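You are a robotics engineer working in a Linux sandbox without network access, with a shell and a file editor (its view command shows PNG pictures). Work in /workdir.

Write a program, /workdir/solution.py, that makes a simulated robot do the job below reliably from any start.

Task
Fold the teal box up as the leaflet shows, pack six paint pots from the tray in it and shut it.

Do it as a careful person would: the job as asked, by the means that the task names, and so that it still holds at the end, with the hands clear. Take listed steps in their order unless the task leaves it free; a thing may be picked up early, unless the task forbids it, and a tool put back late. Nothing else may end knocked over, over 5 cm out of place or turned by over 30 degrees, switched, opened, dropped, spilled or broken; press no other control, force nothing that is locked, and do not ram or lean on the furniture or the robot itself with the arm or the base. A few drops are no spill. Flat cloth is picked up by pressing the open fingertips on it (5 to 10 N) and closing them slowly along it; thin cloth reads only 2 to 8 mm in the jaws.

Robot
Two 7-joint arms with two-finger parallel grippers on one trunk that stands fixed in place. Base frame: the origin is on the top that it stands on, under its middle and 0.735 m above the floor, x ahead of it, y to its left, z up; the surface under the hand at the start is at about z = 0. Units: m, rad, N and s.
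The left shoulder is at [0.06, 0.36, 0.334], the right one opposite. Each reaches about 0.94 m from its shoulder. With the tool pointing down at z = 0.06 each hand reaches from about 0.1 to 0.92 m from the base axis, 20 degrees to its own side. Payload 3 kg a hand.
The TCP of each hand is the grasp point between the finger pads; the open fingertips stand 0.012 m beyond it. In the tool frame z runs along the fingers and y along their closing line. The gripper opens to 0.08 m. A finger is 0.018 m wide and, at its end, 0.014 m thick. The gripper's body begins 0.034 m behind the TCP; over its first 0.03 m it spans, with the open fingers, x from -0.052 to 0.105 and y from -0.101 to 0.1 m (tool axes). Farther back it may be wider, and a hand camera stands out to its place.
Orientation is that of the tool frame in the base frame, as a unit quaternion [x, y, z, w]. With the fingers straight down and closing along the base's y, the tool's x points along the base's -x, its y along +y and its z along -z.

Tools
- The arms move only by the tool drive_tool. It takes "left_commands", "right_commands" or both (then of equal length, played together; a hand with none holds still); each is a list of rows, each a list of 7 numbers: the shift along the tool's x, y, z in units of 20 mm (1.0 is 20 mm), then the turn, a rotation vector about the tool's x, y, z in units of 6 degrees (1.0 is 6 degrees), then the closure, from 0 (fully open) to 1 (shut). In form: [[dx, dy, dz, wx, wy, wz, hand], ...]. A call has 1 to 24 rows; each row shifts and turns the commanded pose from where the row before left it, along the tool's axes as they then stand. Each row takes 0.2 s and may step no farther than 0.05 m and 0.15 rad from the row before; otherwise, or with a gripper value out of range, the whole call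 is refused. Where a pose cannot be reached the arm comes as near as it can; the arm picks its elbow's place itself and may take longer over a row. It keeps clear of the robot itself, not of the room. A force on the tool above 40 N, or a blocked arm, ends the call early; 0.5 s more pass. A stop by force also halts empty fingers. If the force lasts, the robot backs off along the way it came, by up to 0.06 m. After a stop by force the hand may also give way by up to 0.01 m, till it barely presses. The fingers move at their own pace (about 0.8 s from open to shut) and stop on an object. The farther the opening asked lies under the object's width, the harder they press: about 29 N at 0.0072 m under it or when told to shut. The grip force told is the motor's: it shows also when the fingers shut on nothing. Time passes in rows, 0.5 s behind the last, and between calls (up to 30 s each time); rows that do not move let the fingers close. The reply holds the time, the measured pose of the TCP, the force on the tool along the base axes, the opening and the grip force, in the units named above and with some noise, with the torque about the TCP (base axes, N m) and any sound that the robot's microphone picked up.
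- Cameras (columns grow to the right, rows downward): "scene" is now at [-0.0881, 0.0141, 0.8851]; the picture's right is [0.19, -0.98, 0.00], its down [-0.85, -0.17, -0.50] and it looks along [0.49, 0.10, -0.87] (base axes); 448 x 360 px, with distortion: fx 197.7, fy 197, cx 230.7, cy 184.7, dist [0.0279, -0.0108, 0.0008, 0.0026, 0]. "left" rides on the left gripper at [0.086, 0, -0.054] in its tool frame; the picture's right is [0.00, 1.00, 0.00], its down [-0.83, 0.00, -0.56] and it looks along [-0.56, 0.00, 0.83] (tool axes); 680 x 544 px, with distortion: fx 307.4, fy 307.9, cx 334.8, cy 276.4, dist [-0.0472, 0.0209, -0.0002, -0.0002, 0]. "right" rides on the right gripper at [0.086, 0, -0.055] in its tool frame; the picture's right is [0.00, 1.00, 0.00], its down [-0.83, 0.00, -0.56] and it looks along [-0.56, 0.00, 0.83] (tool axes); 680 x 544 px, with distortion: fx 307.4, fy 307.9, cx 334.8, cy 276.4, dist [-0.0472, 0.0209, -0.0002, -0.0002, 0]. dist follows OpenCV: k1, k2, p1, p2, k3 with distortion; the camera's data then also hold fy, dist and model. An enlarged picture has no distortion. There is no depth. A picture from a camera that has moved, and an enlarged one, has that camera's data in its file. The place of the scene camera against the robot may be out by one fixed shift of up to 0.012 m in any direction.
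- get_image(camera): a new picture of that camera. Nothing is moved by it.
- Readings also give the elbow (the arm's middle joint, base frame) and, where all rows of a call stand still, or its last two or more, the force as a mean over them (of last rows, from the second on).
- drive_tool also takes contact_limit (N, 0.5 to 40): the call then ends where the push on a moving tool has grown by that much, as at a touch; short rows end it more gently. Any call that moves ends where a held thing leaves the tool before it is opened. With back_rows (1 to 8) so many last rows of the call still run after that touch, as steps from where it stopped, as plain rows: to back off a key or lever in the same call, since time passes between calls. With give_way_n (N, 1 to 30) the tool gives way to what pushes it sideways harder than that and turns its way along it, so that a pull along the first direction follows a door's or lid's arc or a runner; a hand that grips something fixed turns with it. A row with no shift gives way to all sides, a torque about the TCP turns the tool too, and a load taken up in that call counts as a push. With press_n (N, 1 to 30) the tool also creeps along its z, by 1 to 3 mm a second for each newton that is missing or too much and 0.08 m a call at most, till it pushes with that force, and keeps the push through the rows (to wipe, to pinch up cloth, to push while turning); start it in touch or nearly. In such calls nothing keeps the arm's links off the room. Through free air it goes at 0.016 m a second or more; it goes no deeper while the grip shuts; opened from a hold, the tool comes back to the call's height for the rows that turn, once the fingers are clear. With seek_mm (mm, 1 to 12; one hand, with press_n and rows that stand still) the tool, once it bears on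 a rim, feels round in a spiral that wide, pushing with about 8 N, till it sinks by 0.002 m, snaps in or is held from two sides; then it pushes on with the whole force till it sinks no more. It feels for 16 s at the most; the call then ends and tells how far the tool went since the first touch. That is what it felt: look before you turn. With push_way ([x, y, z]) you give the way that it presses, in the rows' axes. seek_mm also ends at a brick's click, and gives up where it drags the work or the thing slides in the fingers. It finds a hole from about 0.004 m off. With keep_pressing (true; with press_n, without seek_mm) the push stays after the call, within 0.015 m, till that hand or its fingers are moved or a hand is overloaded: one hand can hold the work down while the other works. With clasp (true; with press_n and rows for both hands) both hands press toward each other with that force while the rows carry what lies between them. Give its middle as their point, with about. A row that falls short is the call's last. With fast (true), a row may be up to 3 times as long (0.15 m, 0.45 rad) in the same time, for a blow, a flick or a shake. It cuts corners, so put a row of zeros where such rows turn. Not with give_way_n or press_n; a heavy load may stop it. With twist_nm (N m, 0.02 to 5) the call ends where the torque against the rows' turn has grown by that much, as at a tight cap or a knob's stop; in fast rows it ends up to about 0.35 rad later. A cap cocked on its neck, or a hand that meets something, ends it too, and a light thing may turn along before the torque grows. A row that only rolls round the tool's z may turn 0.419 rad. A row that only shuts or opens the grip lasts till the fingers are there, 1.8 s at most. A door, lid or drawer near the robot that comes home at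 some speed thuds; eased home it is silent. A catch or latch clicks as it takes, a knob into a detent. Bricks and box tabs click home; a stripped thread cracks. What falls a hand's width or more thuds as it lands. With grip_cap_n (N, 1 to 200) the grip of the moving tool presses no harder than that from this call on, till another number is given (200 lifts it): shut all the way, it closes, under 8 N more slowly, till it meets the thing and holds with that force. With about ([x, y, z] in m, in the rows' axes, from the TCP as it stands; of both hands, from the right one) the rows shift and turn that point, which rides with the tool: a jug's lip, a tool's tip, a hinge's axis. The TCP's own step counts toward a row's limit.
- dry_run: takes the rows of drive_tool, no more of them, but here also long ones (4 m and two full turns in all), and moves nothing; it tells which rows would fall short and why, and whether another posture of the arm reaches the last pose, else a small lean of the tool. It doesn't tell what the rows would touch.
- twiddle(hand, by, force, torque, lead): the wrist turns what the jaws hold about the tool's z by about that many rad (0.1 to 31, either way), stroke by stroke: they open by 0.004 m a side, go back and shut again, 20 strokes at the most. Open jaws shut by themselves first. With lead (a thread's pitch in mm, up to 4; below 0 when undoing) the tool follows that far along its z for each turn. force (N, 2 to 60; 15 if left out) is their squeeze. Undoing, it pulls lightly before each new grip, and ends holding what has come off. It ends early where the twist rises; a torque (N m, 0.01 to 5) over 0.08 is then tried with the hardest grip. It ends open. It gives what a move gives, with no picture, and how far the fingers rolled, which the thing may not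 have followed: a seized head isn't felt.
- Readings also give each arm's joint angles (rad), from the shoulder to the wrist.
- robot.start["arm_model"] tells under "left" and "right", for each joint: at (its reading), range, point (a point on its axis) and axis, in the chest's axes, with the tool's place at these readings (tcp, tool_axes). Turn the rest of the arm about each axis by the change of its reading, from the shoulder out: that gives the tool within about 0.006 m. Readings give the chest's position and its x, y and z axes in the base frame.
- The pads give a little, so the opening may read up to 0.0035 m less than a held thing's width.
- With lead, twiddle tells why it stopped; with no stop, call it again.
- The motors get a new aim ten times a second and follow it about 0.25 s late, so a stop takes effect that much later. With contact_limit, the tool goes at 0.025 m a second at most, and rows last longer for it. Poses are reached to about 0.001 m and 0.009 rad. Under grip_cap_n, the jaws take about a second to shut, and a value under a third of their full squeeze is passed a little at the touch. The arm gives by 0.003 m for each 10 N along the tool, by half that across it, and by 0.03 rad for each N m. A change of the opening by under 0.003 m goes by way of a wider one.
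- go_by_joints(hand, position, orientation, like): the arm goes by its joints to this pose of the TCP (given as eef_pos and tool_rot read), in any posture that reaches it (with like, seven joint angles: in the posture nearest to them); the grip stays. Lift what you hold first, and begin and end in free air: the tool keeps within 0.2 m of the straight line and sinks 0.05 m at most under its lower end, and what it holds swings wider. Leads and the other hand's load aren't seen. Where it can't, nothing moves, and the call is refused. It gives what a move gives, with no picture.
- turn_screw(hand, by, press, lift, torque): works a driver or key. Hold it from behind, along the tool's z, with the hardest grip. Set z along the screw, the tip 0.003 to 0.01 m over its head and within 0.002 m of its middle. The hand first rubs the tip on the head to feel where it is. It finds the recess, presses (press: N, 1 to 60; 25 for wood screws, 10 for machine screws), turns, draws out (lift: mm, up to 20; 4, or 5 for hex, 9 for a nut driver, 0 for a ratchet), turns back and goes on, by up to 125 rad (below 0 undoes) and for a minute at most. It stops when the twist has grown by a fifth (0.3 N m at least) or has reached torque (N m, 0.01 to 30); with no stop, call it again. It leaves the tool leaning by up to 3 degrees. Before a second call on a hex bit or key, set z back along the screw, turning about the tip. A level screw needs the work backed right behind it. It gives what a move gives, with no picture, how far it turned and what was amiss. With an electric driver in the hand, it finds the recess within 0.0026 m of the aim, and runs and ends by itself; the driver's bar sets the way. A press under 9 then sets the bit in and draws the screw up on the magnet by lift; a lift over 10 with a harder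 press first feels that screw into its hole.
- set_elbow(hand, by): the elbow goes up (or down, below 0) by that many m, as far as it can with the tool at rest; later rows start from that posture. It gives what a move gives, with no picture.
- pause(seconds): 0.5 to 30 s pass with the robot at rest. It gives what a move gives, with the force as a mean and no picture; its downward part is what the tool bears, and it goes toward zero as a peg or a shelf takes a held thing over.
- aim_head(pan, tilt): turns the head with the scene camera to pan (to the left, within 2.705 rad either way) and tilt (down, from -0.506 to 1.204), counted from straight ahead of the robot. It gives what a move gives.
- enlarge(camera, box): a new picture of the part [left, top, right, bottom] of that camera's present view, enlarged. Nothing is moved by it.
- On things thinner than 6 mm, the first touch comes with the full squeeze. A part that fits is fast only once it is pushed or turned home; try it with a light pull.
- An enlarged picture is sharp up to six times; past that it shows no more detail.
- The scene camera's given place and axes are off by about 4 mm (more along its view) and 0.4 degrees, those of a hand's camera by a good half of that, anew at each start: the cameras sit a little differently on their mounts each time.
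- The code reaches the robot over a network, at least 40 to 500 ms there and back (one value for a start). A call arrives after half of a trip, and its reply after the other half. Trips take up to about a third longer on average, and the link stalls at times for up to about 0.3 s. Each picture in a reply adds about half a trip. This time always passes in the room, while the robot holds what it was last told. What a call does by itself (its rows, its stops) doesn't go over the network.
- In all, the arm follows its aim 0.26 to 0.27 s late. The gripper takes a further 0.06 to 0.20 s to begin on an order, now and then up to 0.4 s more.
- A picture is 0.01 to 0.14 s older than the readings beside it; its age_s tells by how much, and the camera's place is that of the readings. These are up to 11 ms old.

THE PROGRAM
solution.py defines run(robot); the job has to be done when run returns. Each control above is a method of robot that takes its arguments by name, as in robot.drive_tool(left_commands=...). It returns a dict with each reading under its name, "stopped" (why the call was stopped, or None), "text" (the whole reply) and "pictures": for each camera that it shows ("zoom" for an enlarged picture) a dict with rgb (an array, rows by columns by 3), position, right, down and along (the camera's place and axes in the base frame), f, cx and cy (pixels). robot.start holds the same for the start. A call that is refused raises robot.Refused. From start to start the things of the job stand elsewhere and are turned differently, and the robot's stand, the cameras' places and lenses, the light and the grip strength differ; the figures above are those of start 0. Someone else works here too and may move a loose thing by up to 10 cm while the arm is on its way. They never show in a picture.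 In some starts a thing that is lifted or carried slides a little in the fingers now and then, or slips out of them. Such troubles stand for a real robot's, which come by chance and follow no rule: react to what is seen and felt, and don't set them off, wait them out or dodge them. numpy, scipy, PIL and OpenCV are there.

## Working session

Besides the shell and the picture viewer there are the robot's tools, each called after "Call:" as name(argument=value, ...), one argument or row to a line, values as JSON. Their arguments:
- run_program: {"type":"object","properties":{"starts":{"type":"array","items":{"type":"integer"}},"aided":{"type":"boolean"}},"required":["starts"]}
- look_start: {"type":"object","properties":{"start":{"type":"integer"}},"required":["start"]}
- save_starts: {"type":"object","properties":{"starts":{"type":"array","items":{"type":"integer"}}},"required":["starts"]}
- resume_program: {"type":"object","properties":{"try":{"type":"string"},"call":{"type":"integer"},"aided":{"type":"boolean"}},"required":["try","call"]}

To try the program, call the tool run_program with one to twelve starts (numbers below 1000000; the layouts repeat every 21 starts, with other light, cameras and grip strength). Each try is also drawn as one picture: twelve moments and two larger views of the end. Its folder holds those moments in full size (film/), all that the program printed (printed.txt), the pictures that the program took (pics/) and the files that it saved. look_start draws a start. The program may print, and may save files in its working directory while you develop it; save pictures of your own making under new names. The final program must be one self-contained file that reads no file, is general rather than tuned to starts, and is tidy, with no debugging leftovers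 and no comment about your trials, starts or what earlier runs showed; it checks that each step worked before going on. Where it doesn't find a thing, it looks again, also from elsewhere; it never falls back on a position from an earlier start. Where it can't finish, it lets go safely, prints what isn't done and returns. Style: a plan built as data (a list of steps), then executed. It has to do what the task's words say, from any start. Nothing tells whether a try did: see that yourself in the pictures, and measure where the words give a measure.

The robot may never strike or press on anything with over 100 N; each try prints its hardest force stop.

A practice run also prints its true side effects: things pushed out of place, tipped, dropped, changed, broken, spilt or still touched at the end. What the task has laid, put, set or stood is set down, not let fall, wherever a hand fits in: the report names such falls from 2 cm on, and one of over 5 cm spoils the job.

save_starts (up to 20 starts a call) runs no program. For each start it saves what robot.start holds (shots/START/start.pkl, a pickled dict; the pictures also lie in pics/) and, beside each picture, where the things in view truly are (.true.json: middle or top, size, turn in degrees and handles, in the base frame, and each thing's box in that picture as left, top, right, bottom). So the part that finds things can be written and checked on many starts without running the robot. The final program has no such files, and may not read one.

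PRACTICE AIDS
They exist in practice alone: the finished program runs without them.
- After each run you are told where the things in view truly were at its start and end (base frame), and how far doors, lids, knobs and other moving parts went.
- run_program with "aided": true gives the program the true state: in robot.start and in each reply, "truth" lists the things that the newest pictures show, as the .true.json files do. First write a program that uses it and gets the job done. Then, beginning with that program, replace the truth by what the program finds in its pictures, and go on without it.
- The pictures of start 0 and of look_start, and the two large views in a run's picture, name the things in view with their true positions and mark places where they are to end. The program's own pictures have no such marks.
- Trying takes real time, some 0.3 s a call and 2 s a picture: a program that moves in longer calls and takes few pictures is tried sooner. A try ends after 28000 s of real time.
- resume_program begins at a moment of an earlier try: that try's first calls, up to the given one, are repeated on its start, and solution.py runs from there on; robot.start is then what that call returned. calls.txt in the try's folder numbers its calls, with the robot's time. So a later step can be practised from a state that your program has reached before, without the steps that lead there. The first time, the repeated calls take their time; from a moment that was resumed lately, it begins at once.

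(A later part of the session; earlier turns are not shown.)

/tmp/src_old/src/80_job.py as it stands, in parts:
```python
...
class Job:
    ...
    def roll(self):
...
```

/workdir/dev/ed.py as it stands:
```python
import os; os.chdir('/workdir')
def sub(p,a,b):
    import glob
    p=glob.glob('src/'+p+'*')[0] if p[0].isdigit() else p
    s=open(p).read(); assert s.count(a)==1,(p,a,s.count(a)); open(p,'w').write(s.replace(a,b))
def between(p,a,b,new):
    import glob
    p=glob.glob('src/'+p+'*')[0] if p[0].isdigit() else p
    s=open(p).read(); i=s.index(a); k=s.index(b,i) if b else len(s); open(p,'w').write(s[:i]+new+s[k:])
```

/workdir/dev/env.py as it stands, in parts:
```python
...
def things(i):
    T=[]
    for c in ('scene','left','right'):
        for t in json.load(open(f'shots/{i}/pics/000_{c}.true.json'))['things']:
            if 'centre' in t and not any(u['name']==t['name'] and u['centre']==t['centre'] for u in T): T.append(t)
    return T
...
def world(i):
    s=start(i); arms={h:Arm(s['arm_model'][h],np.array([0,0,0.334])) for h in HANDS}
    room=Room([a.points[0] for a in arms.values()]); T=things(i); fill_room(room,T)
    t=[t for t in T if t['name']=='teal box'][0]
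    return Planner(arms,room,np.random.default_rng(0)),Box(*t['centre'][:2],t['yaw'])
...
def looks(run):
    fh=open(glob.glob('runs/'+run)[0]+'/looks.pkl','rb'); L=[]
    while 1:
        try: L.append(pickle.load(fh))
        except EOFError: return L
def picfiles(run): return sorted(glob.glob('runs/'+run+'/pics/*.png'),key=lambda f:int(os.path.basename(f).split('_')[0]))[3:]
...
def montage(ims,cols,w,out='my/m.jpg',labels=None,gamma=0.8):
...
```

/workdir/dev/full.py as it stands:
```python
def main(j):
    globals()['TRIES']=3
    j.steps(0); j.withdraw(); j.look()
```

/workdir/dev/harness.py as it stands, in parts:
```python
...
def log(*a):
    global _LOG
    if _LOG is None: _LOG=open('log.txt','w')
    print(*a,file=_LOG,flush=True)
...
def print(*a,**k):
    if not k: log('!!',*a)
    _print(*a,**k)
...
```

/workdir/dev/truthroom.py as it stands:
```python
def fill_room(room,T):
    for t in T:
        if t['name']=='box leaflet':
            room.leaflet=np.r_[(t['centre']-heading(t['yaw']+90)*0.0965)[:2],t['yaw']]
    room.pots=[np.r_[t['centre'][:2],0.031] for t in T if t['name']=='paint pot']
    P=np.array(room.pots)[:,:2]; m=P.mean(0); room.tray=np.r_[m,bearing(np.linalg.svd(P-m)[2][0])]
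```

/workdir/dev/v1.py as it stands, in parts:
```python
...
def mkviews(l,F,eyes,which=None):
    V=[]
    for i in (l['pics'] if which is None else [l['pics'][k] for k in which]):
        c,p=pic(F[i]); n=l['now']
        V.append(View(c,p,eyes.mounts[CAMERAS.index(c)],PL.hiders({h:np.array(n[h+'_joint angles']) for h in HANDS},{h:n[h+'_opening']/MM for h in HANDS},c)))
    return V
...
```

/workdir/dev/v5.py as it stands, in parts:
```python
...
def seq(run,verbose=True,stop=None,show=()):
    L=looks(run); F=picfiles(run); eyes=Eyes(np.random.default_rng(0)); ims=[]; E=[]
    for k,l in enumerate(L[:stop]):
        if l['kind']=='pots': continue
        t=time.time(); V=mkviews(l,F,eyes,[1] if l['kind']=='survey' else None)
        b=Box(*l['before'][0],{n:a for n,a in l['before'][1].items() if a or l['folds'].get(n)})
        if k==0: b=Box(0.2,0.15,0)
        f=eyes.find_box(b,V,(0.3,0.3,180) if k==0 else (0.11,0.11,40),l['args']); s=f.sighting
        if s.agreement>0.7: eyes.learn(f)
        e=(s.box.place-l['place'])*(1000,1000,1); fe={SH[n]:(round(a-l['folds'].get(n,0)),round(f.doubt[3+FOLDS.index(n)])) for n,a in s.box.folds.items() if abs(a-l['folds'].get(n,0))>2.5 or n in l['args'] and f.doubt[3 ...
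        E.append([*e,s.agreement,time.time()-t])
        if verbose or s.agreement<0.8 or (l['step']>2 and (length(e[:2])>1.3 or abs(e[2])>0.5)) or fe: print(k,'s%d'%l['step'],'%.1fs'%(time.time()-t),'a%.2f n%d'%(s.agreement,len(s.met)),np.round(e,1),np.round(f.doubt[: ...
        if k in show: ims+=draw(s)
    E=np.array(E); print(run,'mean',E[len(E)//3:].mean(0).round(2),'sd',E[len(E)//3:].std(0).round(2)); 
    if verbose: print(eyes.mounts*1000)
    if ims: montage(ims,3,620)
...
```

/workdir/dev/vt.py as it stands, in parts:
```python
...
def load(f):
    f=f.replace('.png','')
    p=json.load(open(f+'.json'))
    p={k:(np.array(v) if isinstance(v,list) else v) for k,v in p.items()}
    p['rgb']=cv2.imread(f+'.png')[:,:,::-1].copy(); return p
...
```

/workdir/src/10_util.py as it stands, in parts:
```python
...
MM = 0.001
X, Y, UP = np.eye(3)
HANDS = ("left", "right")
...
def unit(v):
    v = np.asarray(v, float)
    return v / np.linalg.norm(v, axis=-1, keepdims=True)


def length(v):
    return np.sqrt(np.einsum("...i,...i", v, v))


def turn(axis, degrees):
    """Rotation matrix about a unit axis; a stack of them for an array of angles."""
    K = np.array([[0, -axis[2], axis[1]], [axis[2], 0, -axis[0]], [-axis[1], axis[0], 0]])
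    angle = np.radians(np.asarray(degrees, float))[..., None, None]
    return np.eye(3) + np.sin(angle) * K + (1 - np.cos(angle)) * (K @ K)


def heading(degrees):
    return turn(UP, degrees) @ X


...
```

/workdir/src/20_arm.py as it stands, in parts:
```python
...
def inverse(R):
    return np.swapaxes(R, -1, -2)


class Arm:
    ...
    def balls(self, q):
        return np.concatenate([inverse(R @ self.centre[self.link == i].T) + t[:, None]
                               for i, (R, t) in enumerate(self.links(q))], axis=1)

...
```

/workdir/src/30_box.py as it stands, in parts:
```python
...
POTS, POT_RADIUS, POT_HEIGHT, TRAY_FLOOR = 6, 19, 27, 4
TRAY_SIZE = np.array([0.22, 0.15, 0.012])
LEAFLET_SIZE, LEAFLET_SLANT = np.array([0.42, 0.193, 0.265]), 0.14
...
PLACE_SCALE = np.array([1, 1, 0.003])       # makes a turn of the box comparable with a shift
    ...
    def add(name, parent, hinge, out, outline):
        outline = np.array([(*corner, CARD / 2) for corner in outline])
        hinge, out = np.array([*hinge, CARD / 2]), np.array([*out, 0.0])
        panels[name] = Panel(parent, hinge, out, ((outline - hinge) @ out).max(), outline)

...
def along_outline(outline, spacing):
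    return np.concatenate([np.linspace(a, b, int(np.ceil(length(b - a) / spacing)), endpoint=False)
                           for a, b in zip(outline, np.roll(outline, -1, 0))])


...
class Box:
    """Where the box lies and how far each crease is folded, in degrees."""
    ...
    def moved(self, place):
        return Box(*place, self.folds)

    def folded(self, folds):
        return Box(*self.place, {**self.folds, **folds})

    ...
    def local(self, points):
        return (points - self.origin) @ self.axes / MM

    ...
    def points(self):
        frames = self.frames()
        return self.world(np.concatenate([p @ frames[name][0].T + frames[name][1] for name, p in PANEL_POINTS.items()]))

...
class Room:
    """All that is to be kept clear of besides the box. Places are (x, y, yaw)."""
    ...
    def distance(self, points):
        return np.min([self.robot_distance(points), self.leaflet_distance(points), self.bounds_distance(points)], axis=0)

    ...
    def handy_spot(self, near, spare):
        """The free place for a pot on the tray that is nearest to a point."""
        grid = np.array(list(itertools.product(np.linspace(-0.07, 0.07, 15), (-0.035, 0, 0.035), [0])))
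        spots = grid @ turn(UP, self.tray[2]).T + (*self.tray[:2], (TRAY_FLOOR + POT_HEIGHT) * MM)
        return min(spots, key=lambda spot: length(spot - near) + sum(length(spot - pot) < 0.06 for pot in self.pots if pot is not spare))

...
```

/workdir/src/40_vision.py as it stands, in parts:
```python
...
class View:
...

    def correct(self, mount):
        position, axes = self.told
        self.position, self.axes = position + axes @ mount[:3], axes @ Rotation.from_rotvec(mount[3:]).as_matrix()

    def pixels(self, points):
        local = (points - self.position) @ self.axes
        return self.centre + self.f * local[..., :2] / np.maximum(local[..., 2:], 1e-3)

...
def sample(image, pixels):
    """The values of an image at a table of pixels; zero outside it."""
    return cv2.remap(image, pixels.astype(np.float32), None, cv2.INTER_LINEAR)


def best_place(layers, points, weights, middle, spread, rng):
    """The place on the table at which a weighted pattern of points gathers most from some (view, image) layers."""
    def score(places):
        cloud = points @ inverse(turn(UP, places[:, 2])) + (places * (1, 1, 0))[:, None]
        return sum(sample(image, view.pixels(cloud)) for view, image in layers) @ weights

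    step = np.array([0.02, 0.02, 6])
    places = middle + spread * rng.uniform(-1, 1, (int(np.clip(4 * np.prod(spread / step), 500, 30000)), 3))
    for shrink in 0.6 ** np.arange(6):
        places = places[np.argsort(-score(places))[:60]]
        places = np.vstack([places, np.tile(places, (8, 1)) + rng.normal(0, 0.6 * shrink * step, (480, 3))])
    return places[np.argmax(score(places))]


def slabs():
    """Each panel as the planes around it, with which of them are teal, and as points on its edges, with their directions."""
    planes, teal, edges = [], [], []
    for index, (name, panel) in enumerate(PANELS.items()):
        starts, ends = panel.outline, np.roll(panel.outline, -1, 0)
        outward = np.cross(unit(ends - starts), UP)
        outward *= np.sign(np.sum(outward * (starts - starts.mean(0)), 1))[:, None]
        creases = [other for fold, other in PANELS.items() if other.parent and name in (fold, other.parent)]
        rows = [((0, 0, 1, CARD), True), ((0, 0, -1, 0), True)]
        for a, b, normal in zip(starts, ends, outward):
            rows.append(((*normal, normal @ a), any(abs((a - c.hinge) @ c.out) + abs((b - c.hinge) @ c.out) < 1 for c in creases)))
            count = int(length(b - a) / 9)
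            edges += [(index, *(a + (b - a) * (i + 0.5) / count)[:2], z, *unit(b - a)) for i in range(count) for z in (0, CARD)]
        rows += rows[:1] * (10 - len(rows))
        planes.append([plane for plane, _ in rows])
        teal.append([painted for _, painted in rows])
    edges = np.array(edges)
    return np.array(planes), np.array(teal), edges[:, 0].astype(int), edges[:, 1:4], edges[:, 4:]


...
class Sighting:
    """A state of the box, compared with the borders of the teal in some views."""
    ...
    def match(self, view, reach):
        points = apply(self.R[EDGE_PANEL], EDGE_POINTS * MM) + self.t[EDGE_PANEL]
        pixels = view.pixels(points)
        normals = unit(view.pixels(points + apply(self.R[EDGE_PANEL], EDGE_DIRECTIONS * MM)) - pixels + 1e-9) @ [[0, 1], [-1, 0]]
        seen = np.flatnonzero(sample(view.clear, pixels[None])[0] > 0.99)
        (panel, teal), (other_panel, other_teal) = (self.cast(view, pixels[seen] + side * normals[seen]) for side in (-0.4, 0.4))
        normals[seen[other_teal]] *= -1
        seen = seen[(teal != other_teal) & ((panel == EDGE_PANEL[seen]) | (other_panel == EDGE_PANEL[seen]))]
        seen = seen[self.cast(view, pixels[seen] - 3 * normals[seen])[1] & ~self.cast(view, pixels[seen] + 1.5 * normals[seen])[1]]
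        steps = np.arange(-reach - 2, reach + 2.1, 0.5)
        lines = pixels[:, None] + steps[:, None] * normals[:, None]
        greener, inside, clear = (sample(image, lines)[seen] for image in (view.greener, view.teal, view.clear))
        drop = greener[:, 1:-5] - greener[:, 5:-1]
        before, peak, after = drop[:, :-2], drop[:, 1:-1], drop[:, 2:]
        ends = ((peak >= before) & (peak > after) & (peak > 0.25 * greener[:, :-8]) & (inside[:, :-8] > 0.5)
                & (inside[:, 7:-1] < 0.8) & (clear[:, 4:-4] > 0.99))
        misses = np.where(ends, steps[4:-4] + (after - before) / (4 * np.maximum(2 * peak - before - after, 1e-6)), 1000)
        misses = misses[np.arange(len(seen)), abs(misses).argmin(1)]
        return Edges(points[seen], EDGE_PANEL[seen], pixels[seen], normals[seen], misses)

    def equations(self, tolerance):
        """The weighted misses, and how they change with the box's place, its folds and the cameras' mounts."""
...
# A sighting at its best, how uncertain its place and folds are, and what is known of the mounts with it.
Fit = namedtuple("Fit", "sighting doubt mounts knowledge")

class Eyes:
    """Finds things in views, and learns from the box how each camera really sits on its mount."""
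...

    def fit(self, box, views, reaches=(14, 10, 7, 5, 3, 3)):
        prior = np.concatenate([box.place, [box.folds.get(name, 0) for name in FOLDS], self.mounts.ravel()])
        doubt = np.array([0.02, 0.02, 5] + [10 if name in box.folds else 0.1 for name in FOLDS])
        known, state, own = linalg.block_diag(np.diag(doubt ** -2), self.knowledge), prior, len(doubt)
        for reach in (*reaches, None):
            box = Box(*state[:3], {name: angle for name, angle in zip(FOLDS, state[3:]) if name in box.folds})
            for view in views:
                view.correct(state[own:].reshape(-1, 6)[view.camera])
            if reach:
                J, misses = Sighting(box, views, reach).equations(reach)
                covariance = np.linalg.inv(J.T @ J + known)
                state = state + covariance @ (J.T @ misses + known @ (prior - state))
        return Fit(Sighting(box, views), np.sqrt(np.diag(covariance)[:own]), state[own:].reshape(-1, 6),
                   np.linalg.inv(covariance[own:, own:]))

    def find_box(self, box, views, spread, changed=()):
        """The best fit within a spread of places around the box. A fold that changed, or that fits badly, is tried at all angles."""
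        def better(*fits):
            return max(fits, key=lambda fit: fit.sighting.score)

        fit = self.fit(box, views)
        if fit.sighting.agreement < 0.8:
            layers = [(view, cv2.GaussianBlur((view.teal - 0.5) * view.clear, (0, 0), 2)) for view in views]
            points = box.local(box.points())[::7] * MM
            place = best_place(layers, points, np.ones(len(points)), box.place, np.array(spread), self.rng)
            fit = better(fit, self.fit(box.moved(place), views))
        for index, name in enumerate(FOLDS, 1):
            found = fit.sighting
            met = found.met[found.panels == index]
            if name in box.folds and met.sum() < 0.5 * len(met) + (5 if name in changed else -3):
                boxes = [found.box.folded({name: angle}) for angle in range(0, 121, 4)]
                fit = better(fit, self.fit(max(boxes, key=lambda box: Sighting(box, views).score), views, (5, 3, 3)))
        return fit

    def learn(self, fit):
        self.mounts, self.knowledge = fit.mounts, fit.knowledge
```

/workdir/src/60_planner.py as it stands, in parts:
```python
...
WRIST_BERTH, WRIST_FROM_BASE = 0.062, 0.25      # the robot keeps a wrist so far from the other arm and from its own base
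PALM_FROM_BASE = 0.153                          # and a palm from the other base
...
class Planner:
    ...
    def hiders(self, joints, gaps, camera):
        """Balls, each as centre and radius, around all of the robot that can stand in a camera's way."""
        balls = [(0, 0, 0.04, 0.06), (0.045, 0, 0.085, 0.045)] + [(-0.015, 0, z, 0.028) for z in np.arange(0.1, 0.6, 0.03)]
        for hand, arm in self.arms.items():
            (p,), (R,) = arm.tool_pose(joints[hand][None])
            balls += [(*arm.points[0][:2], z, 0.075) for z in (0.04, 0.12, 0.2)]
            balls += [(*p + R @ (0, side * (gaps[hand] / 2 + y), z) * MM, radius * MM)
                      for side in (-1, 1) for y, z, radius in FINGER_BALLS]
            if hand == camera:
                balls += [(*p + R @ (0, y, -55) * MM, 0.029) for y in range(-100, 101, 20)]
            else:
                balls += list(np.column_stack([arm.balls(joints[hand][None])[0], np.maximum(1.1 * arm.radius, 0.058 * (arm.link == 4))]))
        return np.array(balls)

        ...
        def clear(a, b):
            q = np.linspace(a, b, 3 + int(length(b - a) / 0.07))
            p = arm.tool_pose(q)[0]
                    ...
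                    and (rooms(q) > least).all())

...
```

```bash
cd /workdir && cat > dev/t21.py <<'E'
exec(open('/workdir/dev/env.py').read())
PL=world(0)[0]; A=PL.arms; a=A['left']
names=['sh']*7+['up']*3+['el']*3+['fa']*3+['pl']*3+['wo','wr','l6']+['ha']*8+['cn']*2+['co']*4
assert len(names)==len(a.radius); names=np.array(names)
def G(ql,qr): return spatial.distance.cdist(A['left'].balls(np.array([ql]))[0],A['right'].balls(np.array([qr]))[0])-np.add.outer(a.radius,a.radius)
def best(g,k=3):
    D={}
    for i,j in zip(*np.unravel_index(np.argsort(g.ravel())[:60],g.shape)): D.setdefault(names[i]+'-'+names[j],round(g[i,j]*1000))
    return {str(k):v for k,v in list(D.items())[:k]}
M=[]; seen=set()
for d in sorted(glob.glob('runs/*/rec.pkl')):
    fh=open(d,'rb'); q=None
    while 1:
        try: rec=pickle.load(fh)
        except Exception: break
        if len(rec)!=4: break
        n,name,kw,r=rec
        if isinstance(r,dict) and 'left_joint angles' in r and name!='dry_run':
            q={h:r[h+'_joint angles'] for h in HANDS}; M.append(G(q['left'],q['right']))
            if 'out of reach' in r['text']: 
                g=G(q['left'],q['right'])
                if g.min()<0.08: print(d[5:16],n,'SHORT',best(g))
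        elif isinstance(r,str) and name=='go_by_joints' and q and 'like' in kw:
            q2={**q,kw['hand']:kw['like']}; g=G(q2['left'],q2['right']); key=str(best(g))
            if key not in seen: print(d[5:16],n,kw['hand'],r[:70],best(g,4))
            seen.add(key)
M=np.array(M); print(len(M)); U=list(dict.fromkeys(names))[1:]
print('   ',*['%4s'%u for u in U])
for u in U: print(u,' ',*['%4d'%(1000*M[:,names==u][:,:,names==v].min()) for v in U])
E
python3 dev/t21.py | cut -c1-190
```

```text
025_start11 57 right it found no way there; nothing moved {'wo-cn': 9, 'pl-co': 20, 'wo-co': 20, 'ha-ha': 48}
026_start11 52 right it found no way there; nothing moved {'wo-co': -8, 'pl-co': 21, 'ha-ha': 32, 'wo-l6': 35}
026_start11 56 right it found no way there; nothing moved {'wo-co': -8, 'pl-co': 20, 'ha-ha': 33, 'wo-l6': 35}
026_start11 59 left it found no way there; nothing moved {'wo-co': -7, 'pl-co': 22, 'ha-ha': 33, 'wo-l6': 36}
026_start11 68 left it found no way there; nothing moved {'wo-co': -7, 'pl-co': 22, 'ha-ha': 34, 'wo-l6': 36}
026_start11 74 left it found no way there; nothing moved {'wo-co': -6, 'pl-co': 23, 'ha-ha': 33, 'wo-l6': 37}
026_start11 77 right it found no way there; nothing moved {'wo-co': -9, 'pl-co': 19, 'ha-ha': 32, 'wo-l6': 34}
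026_start11 81 right it found no way there; nothing moved {'wo-co': -9, 'pl-co': 19, 'ha-ha': 33, 'wo-l6': 34}
026_start11 86 right it found no way there; nothing moved {'wo-co': -21, 'pl-co': 2, 'wo-l6': 22, 'ha-ha': 33}
026_start11 89 right it found no way there; nothing moved {'wo-co': -10, 'pl-co': 3, 'wo-cn': 22, 'wo-l6': 31}
026_start11 92 left it found no way there; nothing moved {'wo-co': -20, 'pl-co': 3, 'wo-l6': 22, 'ha-ha': 33}
026_start11 98 left it found no way there; nothing moved {'wo-co': -21, 'pl-co': 3, 'wo-l6': 22, 'ha-ha': 33}
026_start11 108 left it found no way there; nothing moved {'wo-co': -11, 'pl-co': 7, 'wo-l6': 31, 'ha-ha': 40}
026_start11 111 right it found no way there; nothing moved {'wo-co': -22, 'pl-co': 1, 'wo-l6': 20, 'ha-ha': 32}
026_start11 114 right it found no way there; nothing moved {'wo-co': 1, 'wo-cn': 5, 'wo-ha': 18, 'pl-co': 32}
026_start11 117 right it found no way there; nothing moved {'wo-co': -22, 'pl-co': 1, 'wo-l6': 21, 'ha-ha': 32}
026_start11 119 right it found no way there; nothing moved {'wo-co': -32, 'pl-co': -15, 'wo-l6': 10, 'wo-cn': 24}
026_start11 124 left it found no way there; nothing moved {'wo-co': -32, 'pl-co': -16, 'wo-l6': 10, 'wo-cn': 23}
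026_start11 125 left it found no way there; nothing moved {'wo-co': -38, 'pl-co': -20, 'wo-l6': 3, 'wo-cn': 23}
026_start11 127 left it found no way there; nothing moved {'wo-co': -26, 'pl-co': -10, 'wo-l6': 11, 'ha-ha': 37}
026_start11 130 left it found no way there; nothing moved {'wo-co': -33, 'pl-co': -16, 'wo-l6': 9, 'wo-cn': 23}
026_start11 135 left it found no way there; nothing moved {'wo-co': -25, 'pl-co': -6, 'wo-l6': 17, 'wo-cn': 36}
026_start11 138 right it found no way there; nothing moved {'wo-co': -32, 'pl-co': -16, 'wo-l6': 9, 'wo-cn': 23}
035_start11 218 left it found no way there; nothing moved {'ha-ha': 146, 'co-ha': 175, 'ha-cn': 191, 'cn-ha': 196}
035_start11 222 left it found no way there; nothing moved {'ha-ha': 154, 'ha-cn': 185, 'co-ha': 187, 'co-cn': 205}
035_start11 223 left it found no way there; nothing moved {'ha-ha': 112, 'ha-cn': 139, 'co-ha': 151, 'co-cn': 163}
035_start11 224 left it found no way there; nothing moved {'ha-ha': 165, 'ha-cn': 195, 'co-ha': 203, 'co-cn': 224}
035_start11 228 left it found no way there; nothing moved {'ha-ha': 166, 'ha-cn': 196, 'co-ha': 204, 'co-cn': 224}
035_start11 229 left it found no way there; nothing moved {'ha-ha': 89, 'ha-cn': 112, 'co-ha': 134, 'co-cn': 145}
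062_start11 419 right it found no way there; nothing moved {'sh-cn': 298, 'sh-ha': 300, 'sh-co': 301, 'sh-l6': 345}
062_start11 424 right it found no way there; nothing moved {'sh-co': 301, 'sh-cn': 320, 'sh-ha': 332, 'sh-l6': 345}
062_start11 429 right it found no way there; nothing moved {'sh-cn': 286, 'sh-ha': 295, 'sh-co': 301, 'sh-l6': 345}
062_start11 434 right it found no way there; nothing moved {'sh-cn': 298, 'sh-co': 301, 'sh-ha': 309, 'sh-l6': 345}
062_start11 435 right it found no way there; nothing moved {'sh-cn': 382, 'sh-ha': 387, 'sh-co': 395, 'sh-l6': 434}
065_start14 595 SHORT {'co-sh': 42, 'ha-sh': 44, 'cn-sh': 64}
065_start14 610 SHORT {'co-sh': 42, 'ha-sh': 43, 'cn-sh': 63}
067_start22 119 SHORT {'sh-ha': 52, 'ha-ha': 69, 'cn-ha': 72}
067_start22 140 SHORT {'sh-ha': 47, 'ha-ha': 80, 'co-ha': 83}
067_start22 142 SHORT {'sh-ha': -4, 'ha-ha': 72, 'cn-ha': 82}
067_start22 161 SHORT {'ha-ha': 37, 'cn-ha': 39, 'sh-ha': 48}
067_start27 654 left it found no way there; nothing moved {'co-sh': 29, 'ha-sh': 53, 'cn-sh': 57, 'l6-sh': 70}
067_start27 681 SHORT {'co-sh': 17, 'ha-sh': 23, 'cn-sh': 53}
067_start33 176 left it found no way there; nothing moved {'sh-sh': 460, 'ha-sh': 505, 'sh-up': 522, 'sh-el': 539}
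067_start33 179 left it found no way there; nothing moved {'ha-sh': 505, 'sh-sh': 511, 'wr-sh': 559, 'cn-sh': 567}
067_start33 307 SHORT {'wo-ha': -4, 'sh-cn': 34, 'sh-co': 46}
067_start33 308 SHORT {'wo-ha': -4, 'sh-cn': 34, 'sh-co': 46}
4311
      up   el   fa   pl   wo   wr   l6   ha   cn   co
up    391  275  215  147  119  120   82   83   61   34
el    277  172  130  161  166  118   91  150  114   50
fa    252  138  135  147  127  127  122   93  110  103
pl    181  210   70   90   74   44   50   28   51    2
wo    142  199   66   80   47   12   30   -4   -2    2
wr    192  237   94  122  116   87   96   63   58   71
l6    155  228  103  129   93   95  116   40   64   73
ha    172  251  141   99   38   84   77  -15    9   29
cn    150  260  125   84   70   85   76   -7   21   34
co    106  184   53   87   62   95   91   -3   36   48
```

```bash
cd /workdir && python3 - <<'E'
exec(open('/workdir/dev/ed.py').read())
between('60',"WRIST_BERTH, WRIST_FROM_BASE","FOLDED_ELBOW =","""WRIST_FROM_BASE, PALM_FROM_BASE = 0.25, 0.153   # the robot keeps a wrist so far from its own base, a palm from the other
""")
between('60',"        wrist = length(arms","        self.parked = {}","""        self.wrist, self.palm = np.argmin(length(arms["left"].centre - arms["left"].points[4])), np.argmax(link == 6) + np.arange(1, 4)
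        self.apart = np.add.outer(self.radius, self.radius)
""")
E
(python3 dev/mock.py dev/full.py 8 > my/mock8.txt 2>&1 &) ; python3 dev/mock.py dev/full.py 13 > my/mock13.txt 2>&1; for i in 8 13; do grep -v '^ [lr] c[0-9.]* p\[[-0-9 .]*\] cam[-0-9]* lean\[[-0-9 .]*\] gap[0-9]* $' my/mock$i.txt | sed 's/ p\[[^]]*\] cam[-0-9]* lean\[[^]]*\] gap[0-9]*//g; s/\(== [0-9]*\).* cpu/\1/' | tr '\n' ' ' | tr -s ' '; echo; echo; done
```

```text
== 0 0 [ 0.187 0.181 -119. ] drag r c0.49 drag l c0.50 drag r c0.61 drag== 1 8 [ 0.297 0.19 -17.094] == 2 9 [ 0.297 0.19 -17.094] l c0.32 r c0.93 l c0.24 r c0.54 == 3 14 [ 0.297 0.19 -17.094] l c0.87 r c1.01 r c0.00 l c0.74 == 4 23 [ 0.297 0.19 -17.094] l c0.14 r c0.18 == 5 26 [ 0.297 0.19 -17.094] l c0.15 r c0.16 == 6 28 [ 0.297 0.19 -17.094] carry== 7 29 [ 0.355 0.2 -2. ] l c0.29 r c0.47 NO ROUTE l c0.27 r c1.15 == 8 34 [ 0.355 0.2 -2. ] r c0.01 l c0.35 == 9 36 [ 0.355 0.2 -2. ] l c0.36 r c0.04 == 10 38 [ 0.355 0.2 -2. ] l c0.43 r c0.35 == 11 40 [ 0.355 0.2 -2. ] l c1.73 r c0.04 == 12 40 [ 0.355 0.2 -2. ] carry== 13 41 [ 0.224 0.099 -42.097] l c0.61 r c0.90 l c0.71 r c0.66 == 14 52 [ 0.224 0.099 -42.097] r c0.16 l c1.13 r c0.07 l c1.43 == 15 60 [ 0.224 0.099 -42.097] r c0.13 l c0.25 r c0.06 l c0.31 == 16 67 [ 0.224 0.099 -42.097] carry== 17 67 [ 0.37 0.12 -2. ] r c0.85 l c0.70 == 18 69 [ 0.37 0.12 -2. ] r c0.14 l c0.65 == 19 71 [ 0.37 0.12 -2. ] r c1.07 l c0.32 == 20 72 [ 0.37 0.12 -2. ] == 21 74 [ 0.37 0.12 -2. ] == 22 75 [ 0.37 0.12 -2. ] == 23 76 [ 0.37 0.12 -2. ] == 24 78 [ 0.37 0.12 -2. ] == 25 79 [ 0.37 0.12 -2. ] == 26 80 [ 0.37 0.12 -2. ] r c1.31 l c0.64 == 27 84 [ 0.37 0.12 -2. ] 

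== 0 0 [ 0.054 0.179 -91. ] drag r c0.70 drag r c0.54 drag== 1 5 [ 0.277 0.198 -14.689] == 2 6 [ 0.277 0.198 -14.689] l c0.39 r c1.01 l c0.37 r c0.59 == 3 10 [ 0.277 0.198 -14.689] BETTER [ 0.296 0.306 -9.802] drag r c0.05 l c1.01 r c0.06 l c0.88 == 4 36 [ 0.294 0.297 -10.209] l c0.32 r c0.92 == 5 38 [ 0.294 0.297 -10.209] l c0.23 r c0.17 == 6 40 [ 0.294 0.297 -10.209] drag== 7 41 [ 0.335 0.21 -5.911] l c0.73 r c0.86 == 8 43 [ 0.335 0.21 -5.911] r c0.45 l c0.83 == 9 45 [ 0.335 0.21 -5.911] l c0.32 r c0.04 == 10 47 [ 0.335 0.21 -5.911] l c0.87 r c0.36 == 11 48 [ 0.335 0.21 -5.911] l c1.78 r c0.06 == 12 48 [ 0.335 0.21 -5.911] carry== 13 49 [ 0.198 0.112 -34.93 ] BETTER [ 0.299 0.202 -16.882] carry r c0.34 l c0.09 r c0.14 l c0.46 == 14 74 [ 0.299 0.202 -16.882] r c0.04 l c1.29 r c0.55 l c1.40 == 15 79 [ 0.299 0.202 -16.882] BETTER [ 0.276 0.15 -13.231] carry r c0.20 l c0.36 r c0.09 l c0.68 == 16 87 [ 0.276 0.15 -13.231] carry== 17 87 [ 0.332 0.125 -5.866] r c1.07 l c0.75 == 18 89 [ 0.332 0.125 -5.866] Traceback (most recent call last): File "/workdir/dev/mock.py", line 61, in <module> main(j) ~~~~^^^ File "<string>", line 3, in main File "/workdir/dev/mock.py", line 39, in steps for k,st in list(enumerate(PLAN))[a:b]: getattr(s,st.action)(*st.args); s.mark('%d %s'%(k,st.title)) ~~~~~~~~~~~~~~~~~~~~^^^^^^^^^^ File "/workdir/src/80_job.py", line 290, in clamp_ear hand, (down, fold, leave) = self.ready(clamp_paths(name), hold_paths(BASE_AREA, AS_IT_IS, self.rng), LIGHT_FORCE) ~~~~~~~~~~^^^^^^^^^^^^^^^^^^^^^^^^^^^^^^^^^^^^^^^^^^^^^^^^^^^^^^^^^^^^^^^^^^^^^^^^^^^ File "/workdir/src/80_job.py", line 137, in ready self.move_box(self.better_place(works, holds)) ~~~~~~~~~~~~~~~~~^^^^^^^^^^^^^^ File "/workdir/dev/mock.py", line 35, in better_place p=super().better_place(*a); print('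 BETTER',p); return p File "/workdir/src/80_job.py", line 117, in better_place raise Failed("the arms reach it nowhere") Failed: the arms reach it nowhere 
```

```bash
cd /workdir && cat dev/truthroom.py && cat > dev/v6.py <<'E'
exec(open('/workdir/dev/v1.py').read().split("if __name__")[0])
ims=[]
for run in ('067_start8','067_start34','067_start21'):
    L=looks(run); F=picfiles(run); V=mkviews(L[0],F,Eyes(None))
    ims.append((V[0].rgb*(0.55+0.45*V[0].clear[...,None])).astype(np.uint8))
    for v in V[2:]:
        r,g,b=cv2.split(cv2.GaussianBlur(v.rgb,(0,0),0.7)); w=(r-b)/(r+b+12)
        ims+=[v.rgb.astype(np.uint8),np.clip(128+w*700,0,255).astype(np.uint8)]
montage(ims,5,390)
E
python3 dev/v6.py
```

```text
def fill_room(room,T):
    for t in T:
        if t['name']=='box leaflet':
            room.leaflet=np.r_[(t['centre']-heading(t['yaw']+90)*0.0965)[:2],t['yaw']]
    room.pots=[np.r_[t['centre'][:2],0.031] for t in T if t['name']=='paint pot']
    P=np.array(room.pots)[:,:2]; m=P.mean(0); room.tray=np.r_[m,bearing(np.linalg.svd(P-m)[2][0])]
```

View /workdir/my/m.jpg

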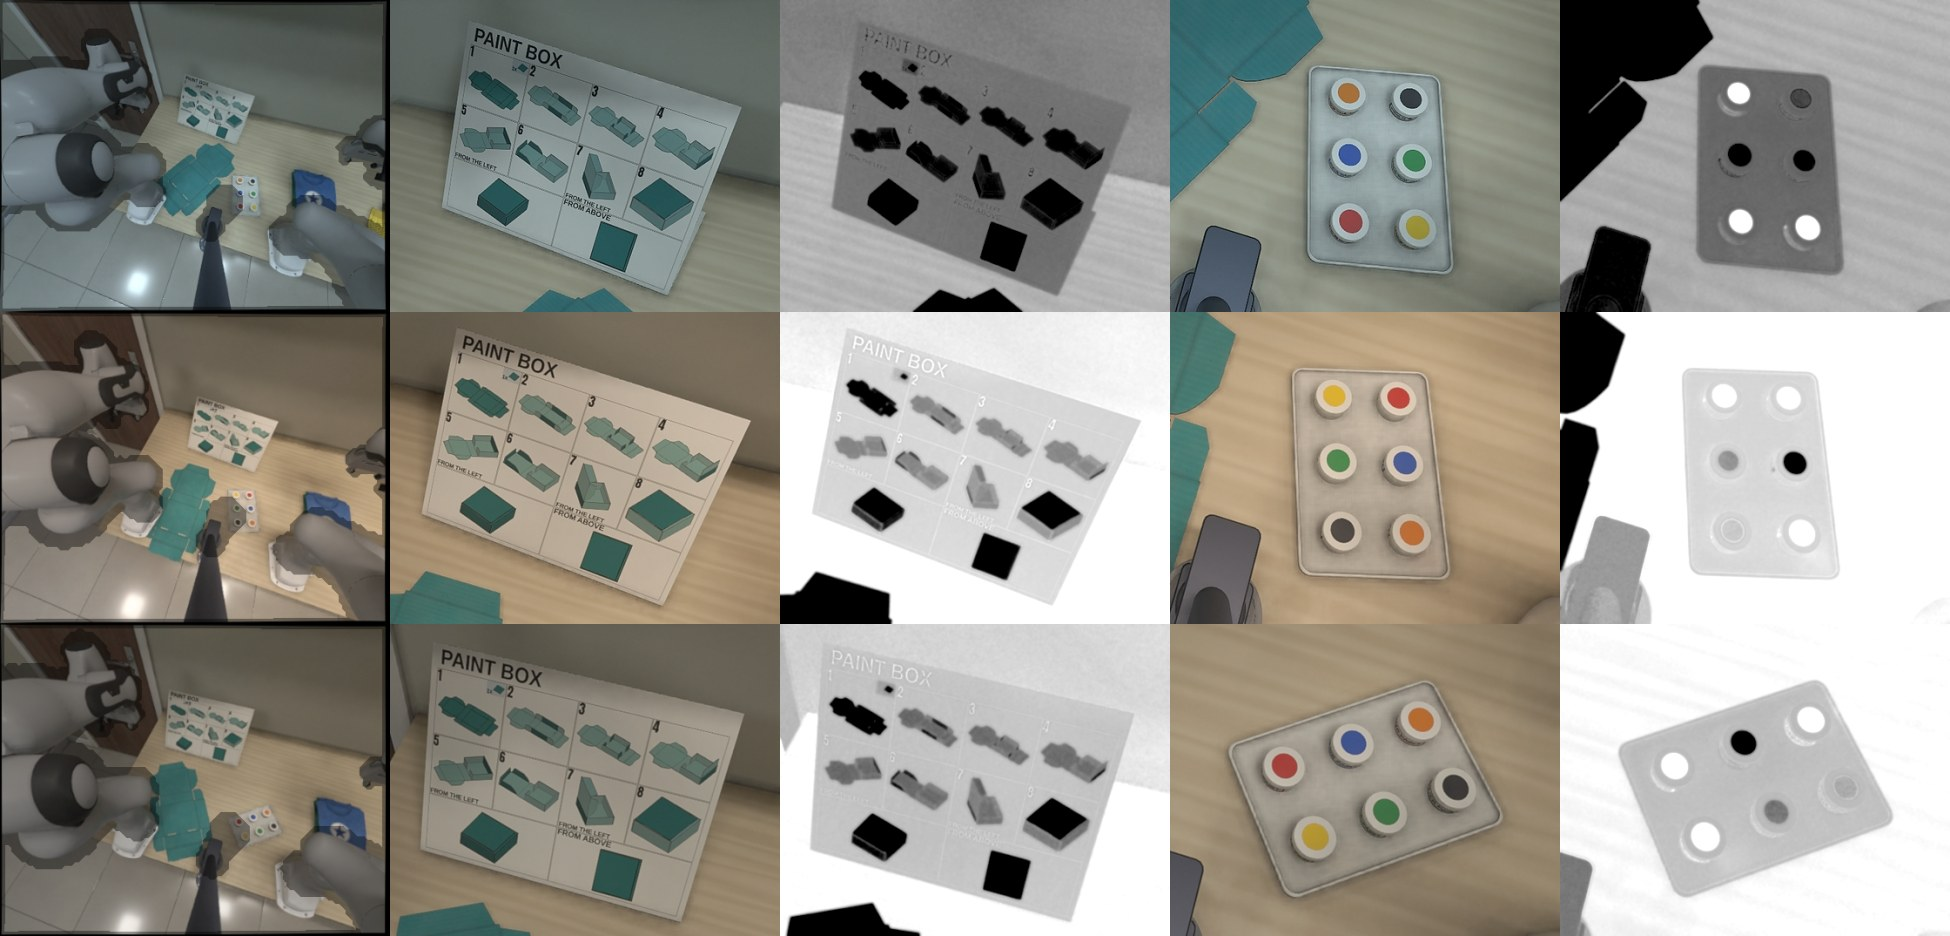

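```bash
cd /workdir && python3 - <<'E'
exec(open('/workdir/dev/ed.py').read())
sub('60',"[(0, 0, 0.04, 0.06), (0.045, 0, 0.085, 0.045)]","[(0, 0, 0.04, 0.055), (0.045, 0, 0.09, 0.035)]")
sub('40',"""    def correct(self, mount):""",'''    def pale(self):
        """Above zero where the picture is white or grey, below where it is wood or teal."""
        red, _, blue = cv2.split(cv2.GaussianBlur(self.rgb, (0, 0), 1))
        warmth = (red - blue) / (red + blue + 12)
        table = self.pixels(np.array(list(itertools.product(np.linspace(0.1, 0.45, 20), np.linspace(-0.3, 0.45, 40), [0]))))[None]
        wood = np.median(sample(warmth, table)[sample(self.clear * (1 - self.teal), table) > 0.99])
        return (np.clip((wood - warmth) / 0.1, 0, 1) * (1 - self.teal) - 0.5) * self.clear

    def shows(self, points):
        return sample(self.clear, self.pixels(points)[None])[0] > 0.99

    def correct(self, mount):''')
sub('40',"np.flatnonzero(sample(view.clear, pixels[None])[0] > 0.99)","np.flatnonzero(view.shows(points))")
between('40',"def best_place","def slabs",'''def gathered(layers, points, weights, places):
    """What a weighted pattern of points gathers from some (view, image) layers, at each of several places on the table."""
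    cloud = points @ inverse(turn(UP, places[:, 2])) + (places * (1, 1, 0))[:, None]
    return sum(sample(image, view.pixels(cloud)) for view, image in layers) @ weights


def best_place(layers, points, weights, middle, spread, rng):
    step = np.array([0.02, 0.02, 6])
    places = middle + spread * rng.uniform(-1, 1, (int(np.clip(4 * np.prod(spread / step), 500, 20000)), 3))
    for shrink in 0.6 ** np.arange(7):
        places = places[np.argsort(-gathered(layers, points, weights, places))[:60]]
        places = np.vstack([places, np.tile(places, (8, 1)) + rng.normal(0, 0.6 * shrink * step, (480, 3))])
    return places[0]


def plate(middle, *halves):
    """The pattern of a pale rectangle: points just inside its outline, which count for it, and just outside."""
    margins, signs = np.array([-25, -10, -3, 3, 10, 25]), np.array([(-1, -1), (1, -1), (1, 1), (-1, 1)])
    ring = along_outline(signs, 0.2)
    points = [middle + ring @ (halves + margin * MM * unit(halves)) for margin in margins]
    return np.concatenate(points), np.repeat(-np.sign(margins), len(ring)) * 2 / len(margins) / len(ring)


SHEET = np.array([0, LEAFLET_SLANT, LEAFLET_SIZE[2]]) / 2
PLATES = {"leaflet": plate(SHEET, SHEET, LEAFLET_SIZE * X / 2), "tray": plate(TRAY_SIZE * UP / 2, TRAY_SIZE * X / 2, TRAY_SIZE * Y / 2)}


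def find_lids(view, low, high):
    """The middles of the pots' lids, each a dot of colour in a white ring, between two corners on the table."""
    grid = np.stack(np.meshgrid(*(np.arange(low[i], high[i], MM) for i in (0, 1)), LID_HEIGHT), -1)[:, :, 0]
    white = np.log(sample(cv2.GaussianBlur(view.rgb, (0, 0), 0.6).min(2), view.pixels(grid)) + 8)

    def around(radius, count):
        shifts = np.rint(radius * heading(np.arange(count) * 360 / count)[:, :2]).astype(int)
        return np.sort([np.roll(white, shift, (0, 1)) for shift in shifts], axis=0)

    ring, dot = around(15.3, 16), np.concatenate([around(9, 12), around(4, 4)])
    likeness = (ring[3] - dot.max(0) - np.ptp(dot, axis=0) / 2) * sample(view.clear, view.pixels(grid))
    rim = cv2.GaussianBlur(around(13.5, 32).mean(0) - around(10.5, 32).mean(0), (0, 0), 1)
    labels, count = ndimage.label(ndimage.binary_dilation(likeness > 0.25, iterations=4))
    return [np.average(grid[labels == i], axis=0, weights=np.exp(20 * rim[labels == i])) for i in range(1, count + 1)]


''')
sub('30',"TRAY_SIZE = ","LID_HEIGHT = (TRAY_FLOOR + POT_HEIGHT) * MM\nTRAY_SIZE = ")
sub('30',"(*self.tray[:2], (TRAY_FLOOR + POT_HEIGHT) * MM)","(*self.tray[:2], LID_HEIGHT)")
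between('40',"    def fit(self","    def learn",'''    def fit(self, box, views, changed, reaches=(14, 10, 7, 5, 3, 3)):
        folds = np.array([box.folds.get(name, 0) for name in FOLDS])
        prior = np.concatenate([box.place, folds * (folds > 2), self.mounts.ravel()])
        doubt = np.array([0.02, 0.02, 5, *np.where(np.isin(FOLDS, changed), 12, np.where(folds > 2, 4, 0.1))])
        known, state, own = linalg.block_diag(np.diag(doubt ** -2), self.knowledge), prior, len(doubt)
        for reach in (*reaches, None):
            box = Box(*state[:3], zip(FOLDS, state[3:]))
            for view in views:
                view.correct(state[own:].reshape(-1, 6)[view.camera])
            if reach:
                J, misses = Sighting(box, views, reach).equations(reach)
                covariance = np.linalg.inv(J.T @ J + known)
                state = state + covariance @ (J.T @ misses + known @ (prior - state))
        doubt = np.sqrt(np.diag(covariance))
        return Fit(Sighting(box, views), length(doubt[:3] * PLACE_SCALE), dict(zip(FOLDS, doubt[3:])),
                   state[own:].reshape(-1, 6), np.linalg.inv(covariance[own:, own:]))

    def find_box(self, box, views, spread, changed=()):
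        """The best fit within a spread of places around the box. A fold that changed, or that fits badly, is tried at all angles."""
        def better(old, new):
            return new if new.sighting.score > old.sighting.score and new.sighting.met.sum() > old.sighting.met.sum() + 3 else old

        fit = self.fit(box, views, changed)
        if fit.sighting.agreement < 0.75:
            layers = [(view, cv2.GaussianBlur((view.teal - 0.5) * view.clear, (0, 0), 2)) for view in views]
            points, half = box.local(box.points())[::7] * MM, spread[2] / 2 * UP
            for middle in (box.place - half, box.place + half):
                place = best_place(layers, points, np.ones(len(points)), middle, spread - half, self.rng)
                fit = better(fit, self.fit(box.moved(place), views, changed))
        for index, name in enumerate(FOLDS, 1):
            found = fit.sighting
            met = found.met[found.panels == index]
            if met.sum() < 0.5 * len(met) + (5 if name in changed else -3):
                boxes = [found.box.folded({name: angle}) for angle in range(0, 121, 4)]
                fit = better(fit, self.fit(max(boxes, key=lambda box: Sighting(box, views).score), views, changed, (7, 5, 3, 3)))
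        return fit

    def find_plate(self, name, view, middle, spread):
        """The place of the leaflet or the tray, and which share of its outline is seen there."""
        layers = [(view, view.pale())]
        place = best_place(layers, *PLATES[name], middle, spread, self.rng)
        return place, gathered(layers, *PLATES[name], place[None])[0]

''')
sub('40','"sighting doubt mounts knowledge"','"sighting doubt fold_doubts mounts knowledge"')
sub('dev/v5.py',"f.doubt[3+FOLDS.index(n)])) for","f.fold_doubts[n])) for")
sub('dev/v5.py',"f.doubt[3+FOLDS.index(n)]>2.5","f.fold_doubts[n]>2.5")
sub('dev/v5.py',"np.round(f.doubt[:3]*(1000,1000,1),1)","'d%.1f'%(f.doubt*1000)")
sub('dev/v5.py',"s.agreement<0.8 or","s.agreement<0.75 or f.doubt>0.0015 and l['step']>2 or")
sub('dev/v5.py',">1.3 or",">1.7 or")
sub('dev/v5.py',"l['folds'].get(n,0))>2.5","l['folds'].get(n,0))>4")
E
cat > dev/v7.py <<'E'
exec(open('/workdir/dev/v1.py').read().split("if __name__")[0])
eyes=Eyes(np.random.default_rng(0))
for run in sorted(os.path.basename(d) for d in glob.glob('runs/06[57]_*') if os.path.exists(d+'/looks.pkl')):
    L=looks(run); F=picfiles(run); V=mkviews(L[0],F,eyes); room=Room([]); fill_room(room,things(int(run.split('start')[1])%21)); t=time.time()
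    p,s=eyes.find_plate('leaflet',V[0],np.array([0.5,0.1,-90]),np.array([0.2,0.3,40])); t1=time.time()
    lids=find_lids(V[3],(0,-0.35),(0.5,0.3)); t2=time.time(); e=np.array([min((l-q for q in room.pots),key=length) for l in lids])*1000
    q,s2=eyes.find_plate('tray',V[0],np.r_[np.mean(lids,0)[:2],0],np.array([0.05,0.05,90])); d=(q-room.tray)*(1000,1000,1); d[2]=(d[2]+90)%180-90
    f=eyes.find_box(Box(0.2,0.15,-60),[V[1]],np.array([0.25,0.25,180]))
    print(run,V[1].rgb.shape[1],'L',np.round((p-room.leaflet)*(1000,1000,1)),'%.2f'%s,'P',len(lids),e.mean(0).round(1)[:2],e.std(0).round(1)[:2],'T',d.round(),'%.2f'%s2,'B',np.round((f.sighting.box.place-L[0]['place'])*(1000,1000,1)),'%.2f'%f.sighting.agreement,'t %.1f %.1f %.1f'%(t1-t,t2-t1,time.time()-t2))
E
python3 dev/v7.py
```

```text
065_start0 448 L [ 3.  5. -1.] 0.51 P 4 [-1.7  6.1] [0.4 0.4] T [ 1.  7. -0.] 0.45 B [ 114.   72. -179.] 0.43 t 0.1 0.2 1.0
065_start13 448 L [-0.  7. -0.] 0.55 P 4 [-4.3  6.5] [0.5 0.3] T [-2.  6.  2.] 0.46 B [-4.  5. -0.] 0.88 t 0.1 0.2 0.5
065_start14 448 L [ 1. 21. -0.] 0.50 P 4 [ 5.  14.7] [0.8 0.5] T [ 7. 13.  2.] 0.35 B [ 4. 14.  1.] 0.94 t 0.1 0.3 0.1
065_start8 448 L [-7. -7.  1.] 0.41 P 6 [-5.2 -7.3] [0.5 0.3] T [-3. -9.  1.] 0.49 B [-9. -3. -0.] 0.89 t 0.1 0.2 0.3
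067_start21 448 L [-3.  8. -1.] 0.52 P 4 [-5.2  7.4] [0.4 0.3] T [-3.  7.  1.] 0.47 B [ 107.   74. -178.] 0.42 t 0.1 0.2 1.0
067_start22 448 L [ 6. -9.  1.] 0.56 P 4 [ 3.6 -6. ] [0.4 0.5] T [ 6. -8. -1.] 0.40 B [ 112.   60. -179.] 0.50 t 0.1 0.2 0.6
067_start23 448 L [4. 3. 0.] 0.57 P 5 [-0.3  5.1] [0.7 0.3] T [2. 5. 1.] 0.46 B [-0.  1. -0.] 0.93 t 0.1 0.2 0.3
067_start26 448 L [-8. -3.  0.] 0.50 P 4 [-8.4 -3.8] [0.4 0.1] T [-7. -5.  1.] 0.48 B [-8. -7. -0.] 0.92 t 0.1 0.2 0.5
067_start27 448 L [11.  2. -0.] 0.49 P 6 [ 8.3 -2.3] [0.3 0.3] T [10. -4. -1.] 0.47 B [5. 1. 0.] 0.90 t 0.1 0.2 0.3
067_start33 448 L [-10.  -9.   1.] 0.53 P 4 [-9.6 -3.9] [0.3 0.3] T [-6. -4. -3.] 0.43 B [ -8. -17.   2.] 0.70 t 0.1 0.2 0.3
067_start34 448 L [ 3.  7. -0.] 0.58 P 4 [-1.   6.5] [0.5 0.2] T [1. 7. 2.] 0.44 B [ 1.  5. -0.] 0.90 t 0.1 0.2 0.5
067_start35 448 L [-6.  8. -1.] 0.55 P 4 [-6.2 10.7] [0.7 0.6] T [-5. 15.  0.] 0.40 B [-1.  9.  0.] 0.94 t 0.1 0.2 0.1
067_start37 448 L [ 7. -2. -0.] 0.50 P 4 [3.6 0.1] [0.5 0.6] T [6. 6. 1.] 0.34 B [ 8. -4. -0.] 0.90 t 0.1 0.2 0.3
067_start8 448 L [-7. -8.  1.] 0.41 P 6 [-5.2 -7.3] [0.5 0.3] T [-3. -9.  1.] 0.49 B [-9. -3. -0.] 0.89 t 0.1 0.2 0.4
```

```bash
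cd /workdir && python3 - <<'E'
exec(open('/workdir/dev/ed.py').read())
between('40',"            points, half = box","                fit = better(fit, self.fit(box.moved","""            points = box.local(box.points())[::7] * MM
            for twist in range(20 - spread[2], spread[2], 40):
                place = best_place(layers, points, np.ones(len(points)), box.place + twist * UP, (*spread[:2], 20), self.rng)
""")
sub('dev/v7.py',"np.array([0.25,0.25,180])","(0.25,0.25,180)")
E
cat > dev/v8.py <<'E'
exec(open('/workdir/dev/v1.py').read().split("if __name__")[0])
src=open('src/40_vision.py').read(); i=src.index('def find_lids'); exec(src[i:src.index('    labels,',i)].replace('find_lids','dbg')+'    return grid,white,likeness,ring,dot\n')
for run in ('067_start21','067_start8'):
    L=looks(run); F=picfiles(run); V=mkviews(L[0],F,Eyes(None)); lids=find_lids(V[3],(0,-0.35),(0.5,0.3)); off=min((lids[0]-q for q in L[0]['pots']),key=length)
    for q in L[0]['pots']:
        c=q+off; prof=[sample(V[3].rgb,V[3].pixels(c+r*MM*heading(np.arange(0,360,10)))[None])[0] for r in range(0,22)]
        print(prof[3].mean(0).round(),prof[15].mean(0).round(),np.round([p.min(1).mean() for p in prof[8:]]).astype(int))
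E
python3 dev/v8.py
```

```text
[45. 92. 49.] [160. 153. 140.] [ 45  46  47  62 109 139 140 140 140 140 134 104  94  92]
[167.  87.  32.] [173. 165. 151.] [ 32  33  37  59 108 146 151 151 151 151 143 123 108 106]
[146.  46.  41.] [172. 164. 150.] [ 41  42  43  60 113 149 151 150 151 151 143 123 106 104]
[41. 39. 37.] [158. 150. 137.] [ 37  37  35  41 111 141 137 137 137 138 134 111  99  98]
[162. 130.  34.] [162. 155. 142.] [ 34  35  41  63 101 131 141 142 141 142 133 104  90  87]
[ 46.  64. 121.] [175. 167. 152.] [ 46  47  48  70 128 159 154 152 153 152 144 130 114 109]
[ 40. 106.  63.] [154. 175. 177.] [ 40  41  42  41  99 156 154 154 154 156 153 133 112 112]
[126.  50.  51.] [149. 168. 172.] [ 50  51  49  70 111 144 155 149 150 149 137 127 112 102]
[147.  91.  40.] [154. 173. 176.] [ 40  41  44  58 112 156 158 154 154 154 147 139 124 114]
[37. 44. 48.] [155. 176. 178.] [ 37  38  36  25  97 167 157 155 156 157 162 132 114 115]
[134. 125.  38.] [134. 152. 153.] [ 38  38  40  50  94 141 134 134 134 135 137 112  96  98]
[ 41.  68. 142.] [156. 176. 179.] [ 41  41  40  43 101 156 157 156 156 158 152 138 119 112]
```

```bash
cd /workdir && cat > dev/v8.py <<'E'
exec(open('/workdir/dev/v1.py').read().split("if __name__")[0])
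src=open('src/40_vision.py').read(); i=src.index('def find_lids'); exec(src[i:src.index('    labels,',i)].replace('find_lids','dbg')+'    return grid,white,likeness,ring,dot\n')
for run in ('067_start21',):
    L=looks(run); F=picfiles(run); V=mkviews(L[0],F,Eyes(None)); lids=find_lids(V[3],(0,-0.35),(0.5,0.3)); off=min((lids[0]-q for q in L[0]['pots']),key=length)
    n=L[0]['now']; B=PL.hiders({h:np.array(n[h+'_joint angles']) for h in HANDS},{h:n[h+'_opening']/MM for h in HANDS},'scene'); v=V[3]; print(v.position)
    grid,white,lk,_,_=dbg(v,(0,-0.35),(0.5,0.3))
    for q in L[0]['pots']:
        r=unit(q+off-v.position); t=B[:,:3]-v.position; print(q,v.shows((q+off)[None]),B[t@r>np.sqrt(np.maximum(length(t)**2-B[:,3]**2,0))], lk[length(grid-q-off)<0.005].max())
E
python3 dev/v8.py; grep -n "0.1, 0.6" src/60*
```

```text
[-0.094  0.02   0.881]
[ 0.18  -0.175  0.031] [ True] [] 0.9065199
[ 0.276 -0.192  0.031] [ True] [] 1.1578848
[ 0.195 -0.079  0.031] [False] [[-0.015  0.     0.58   0.028]] -0.0
[ 0.221 -0.232  0.031] [ True] [] 1.108923
[ 0.139 -0.119  0.031] [False] [[-0.015  0.     0.58   0.028]] -0.0
[ 0.236 -0.136  0.031] [ True] [] 0.9839014
60:        balls = [(0, 0, 0.04, 0.055), (0.045, 0, 0.09, 0.035)] + [(-0.015, 0, z, 0.028) for z in np.arange(0.1, 0.6, 0.03)]
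```

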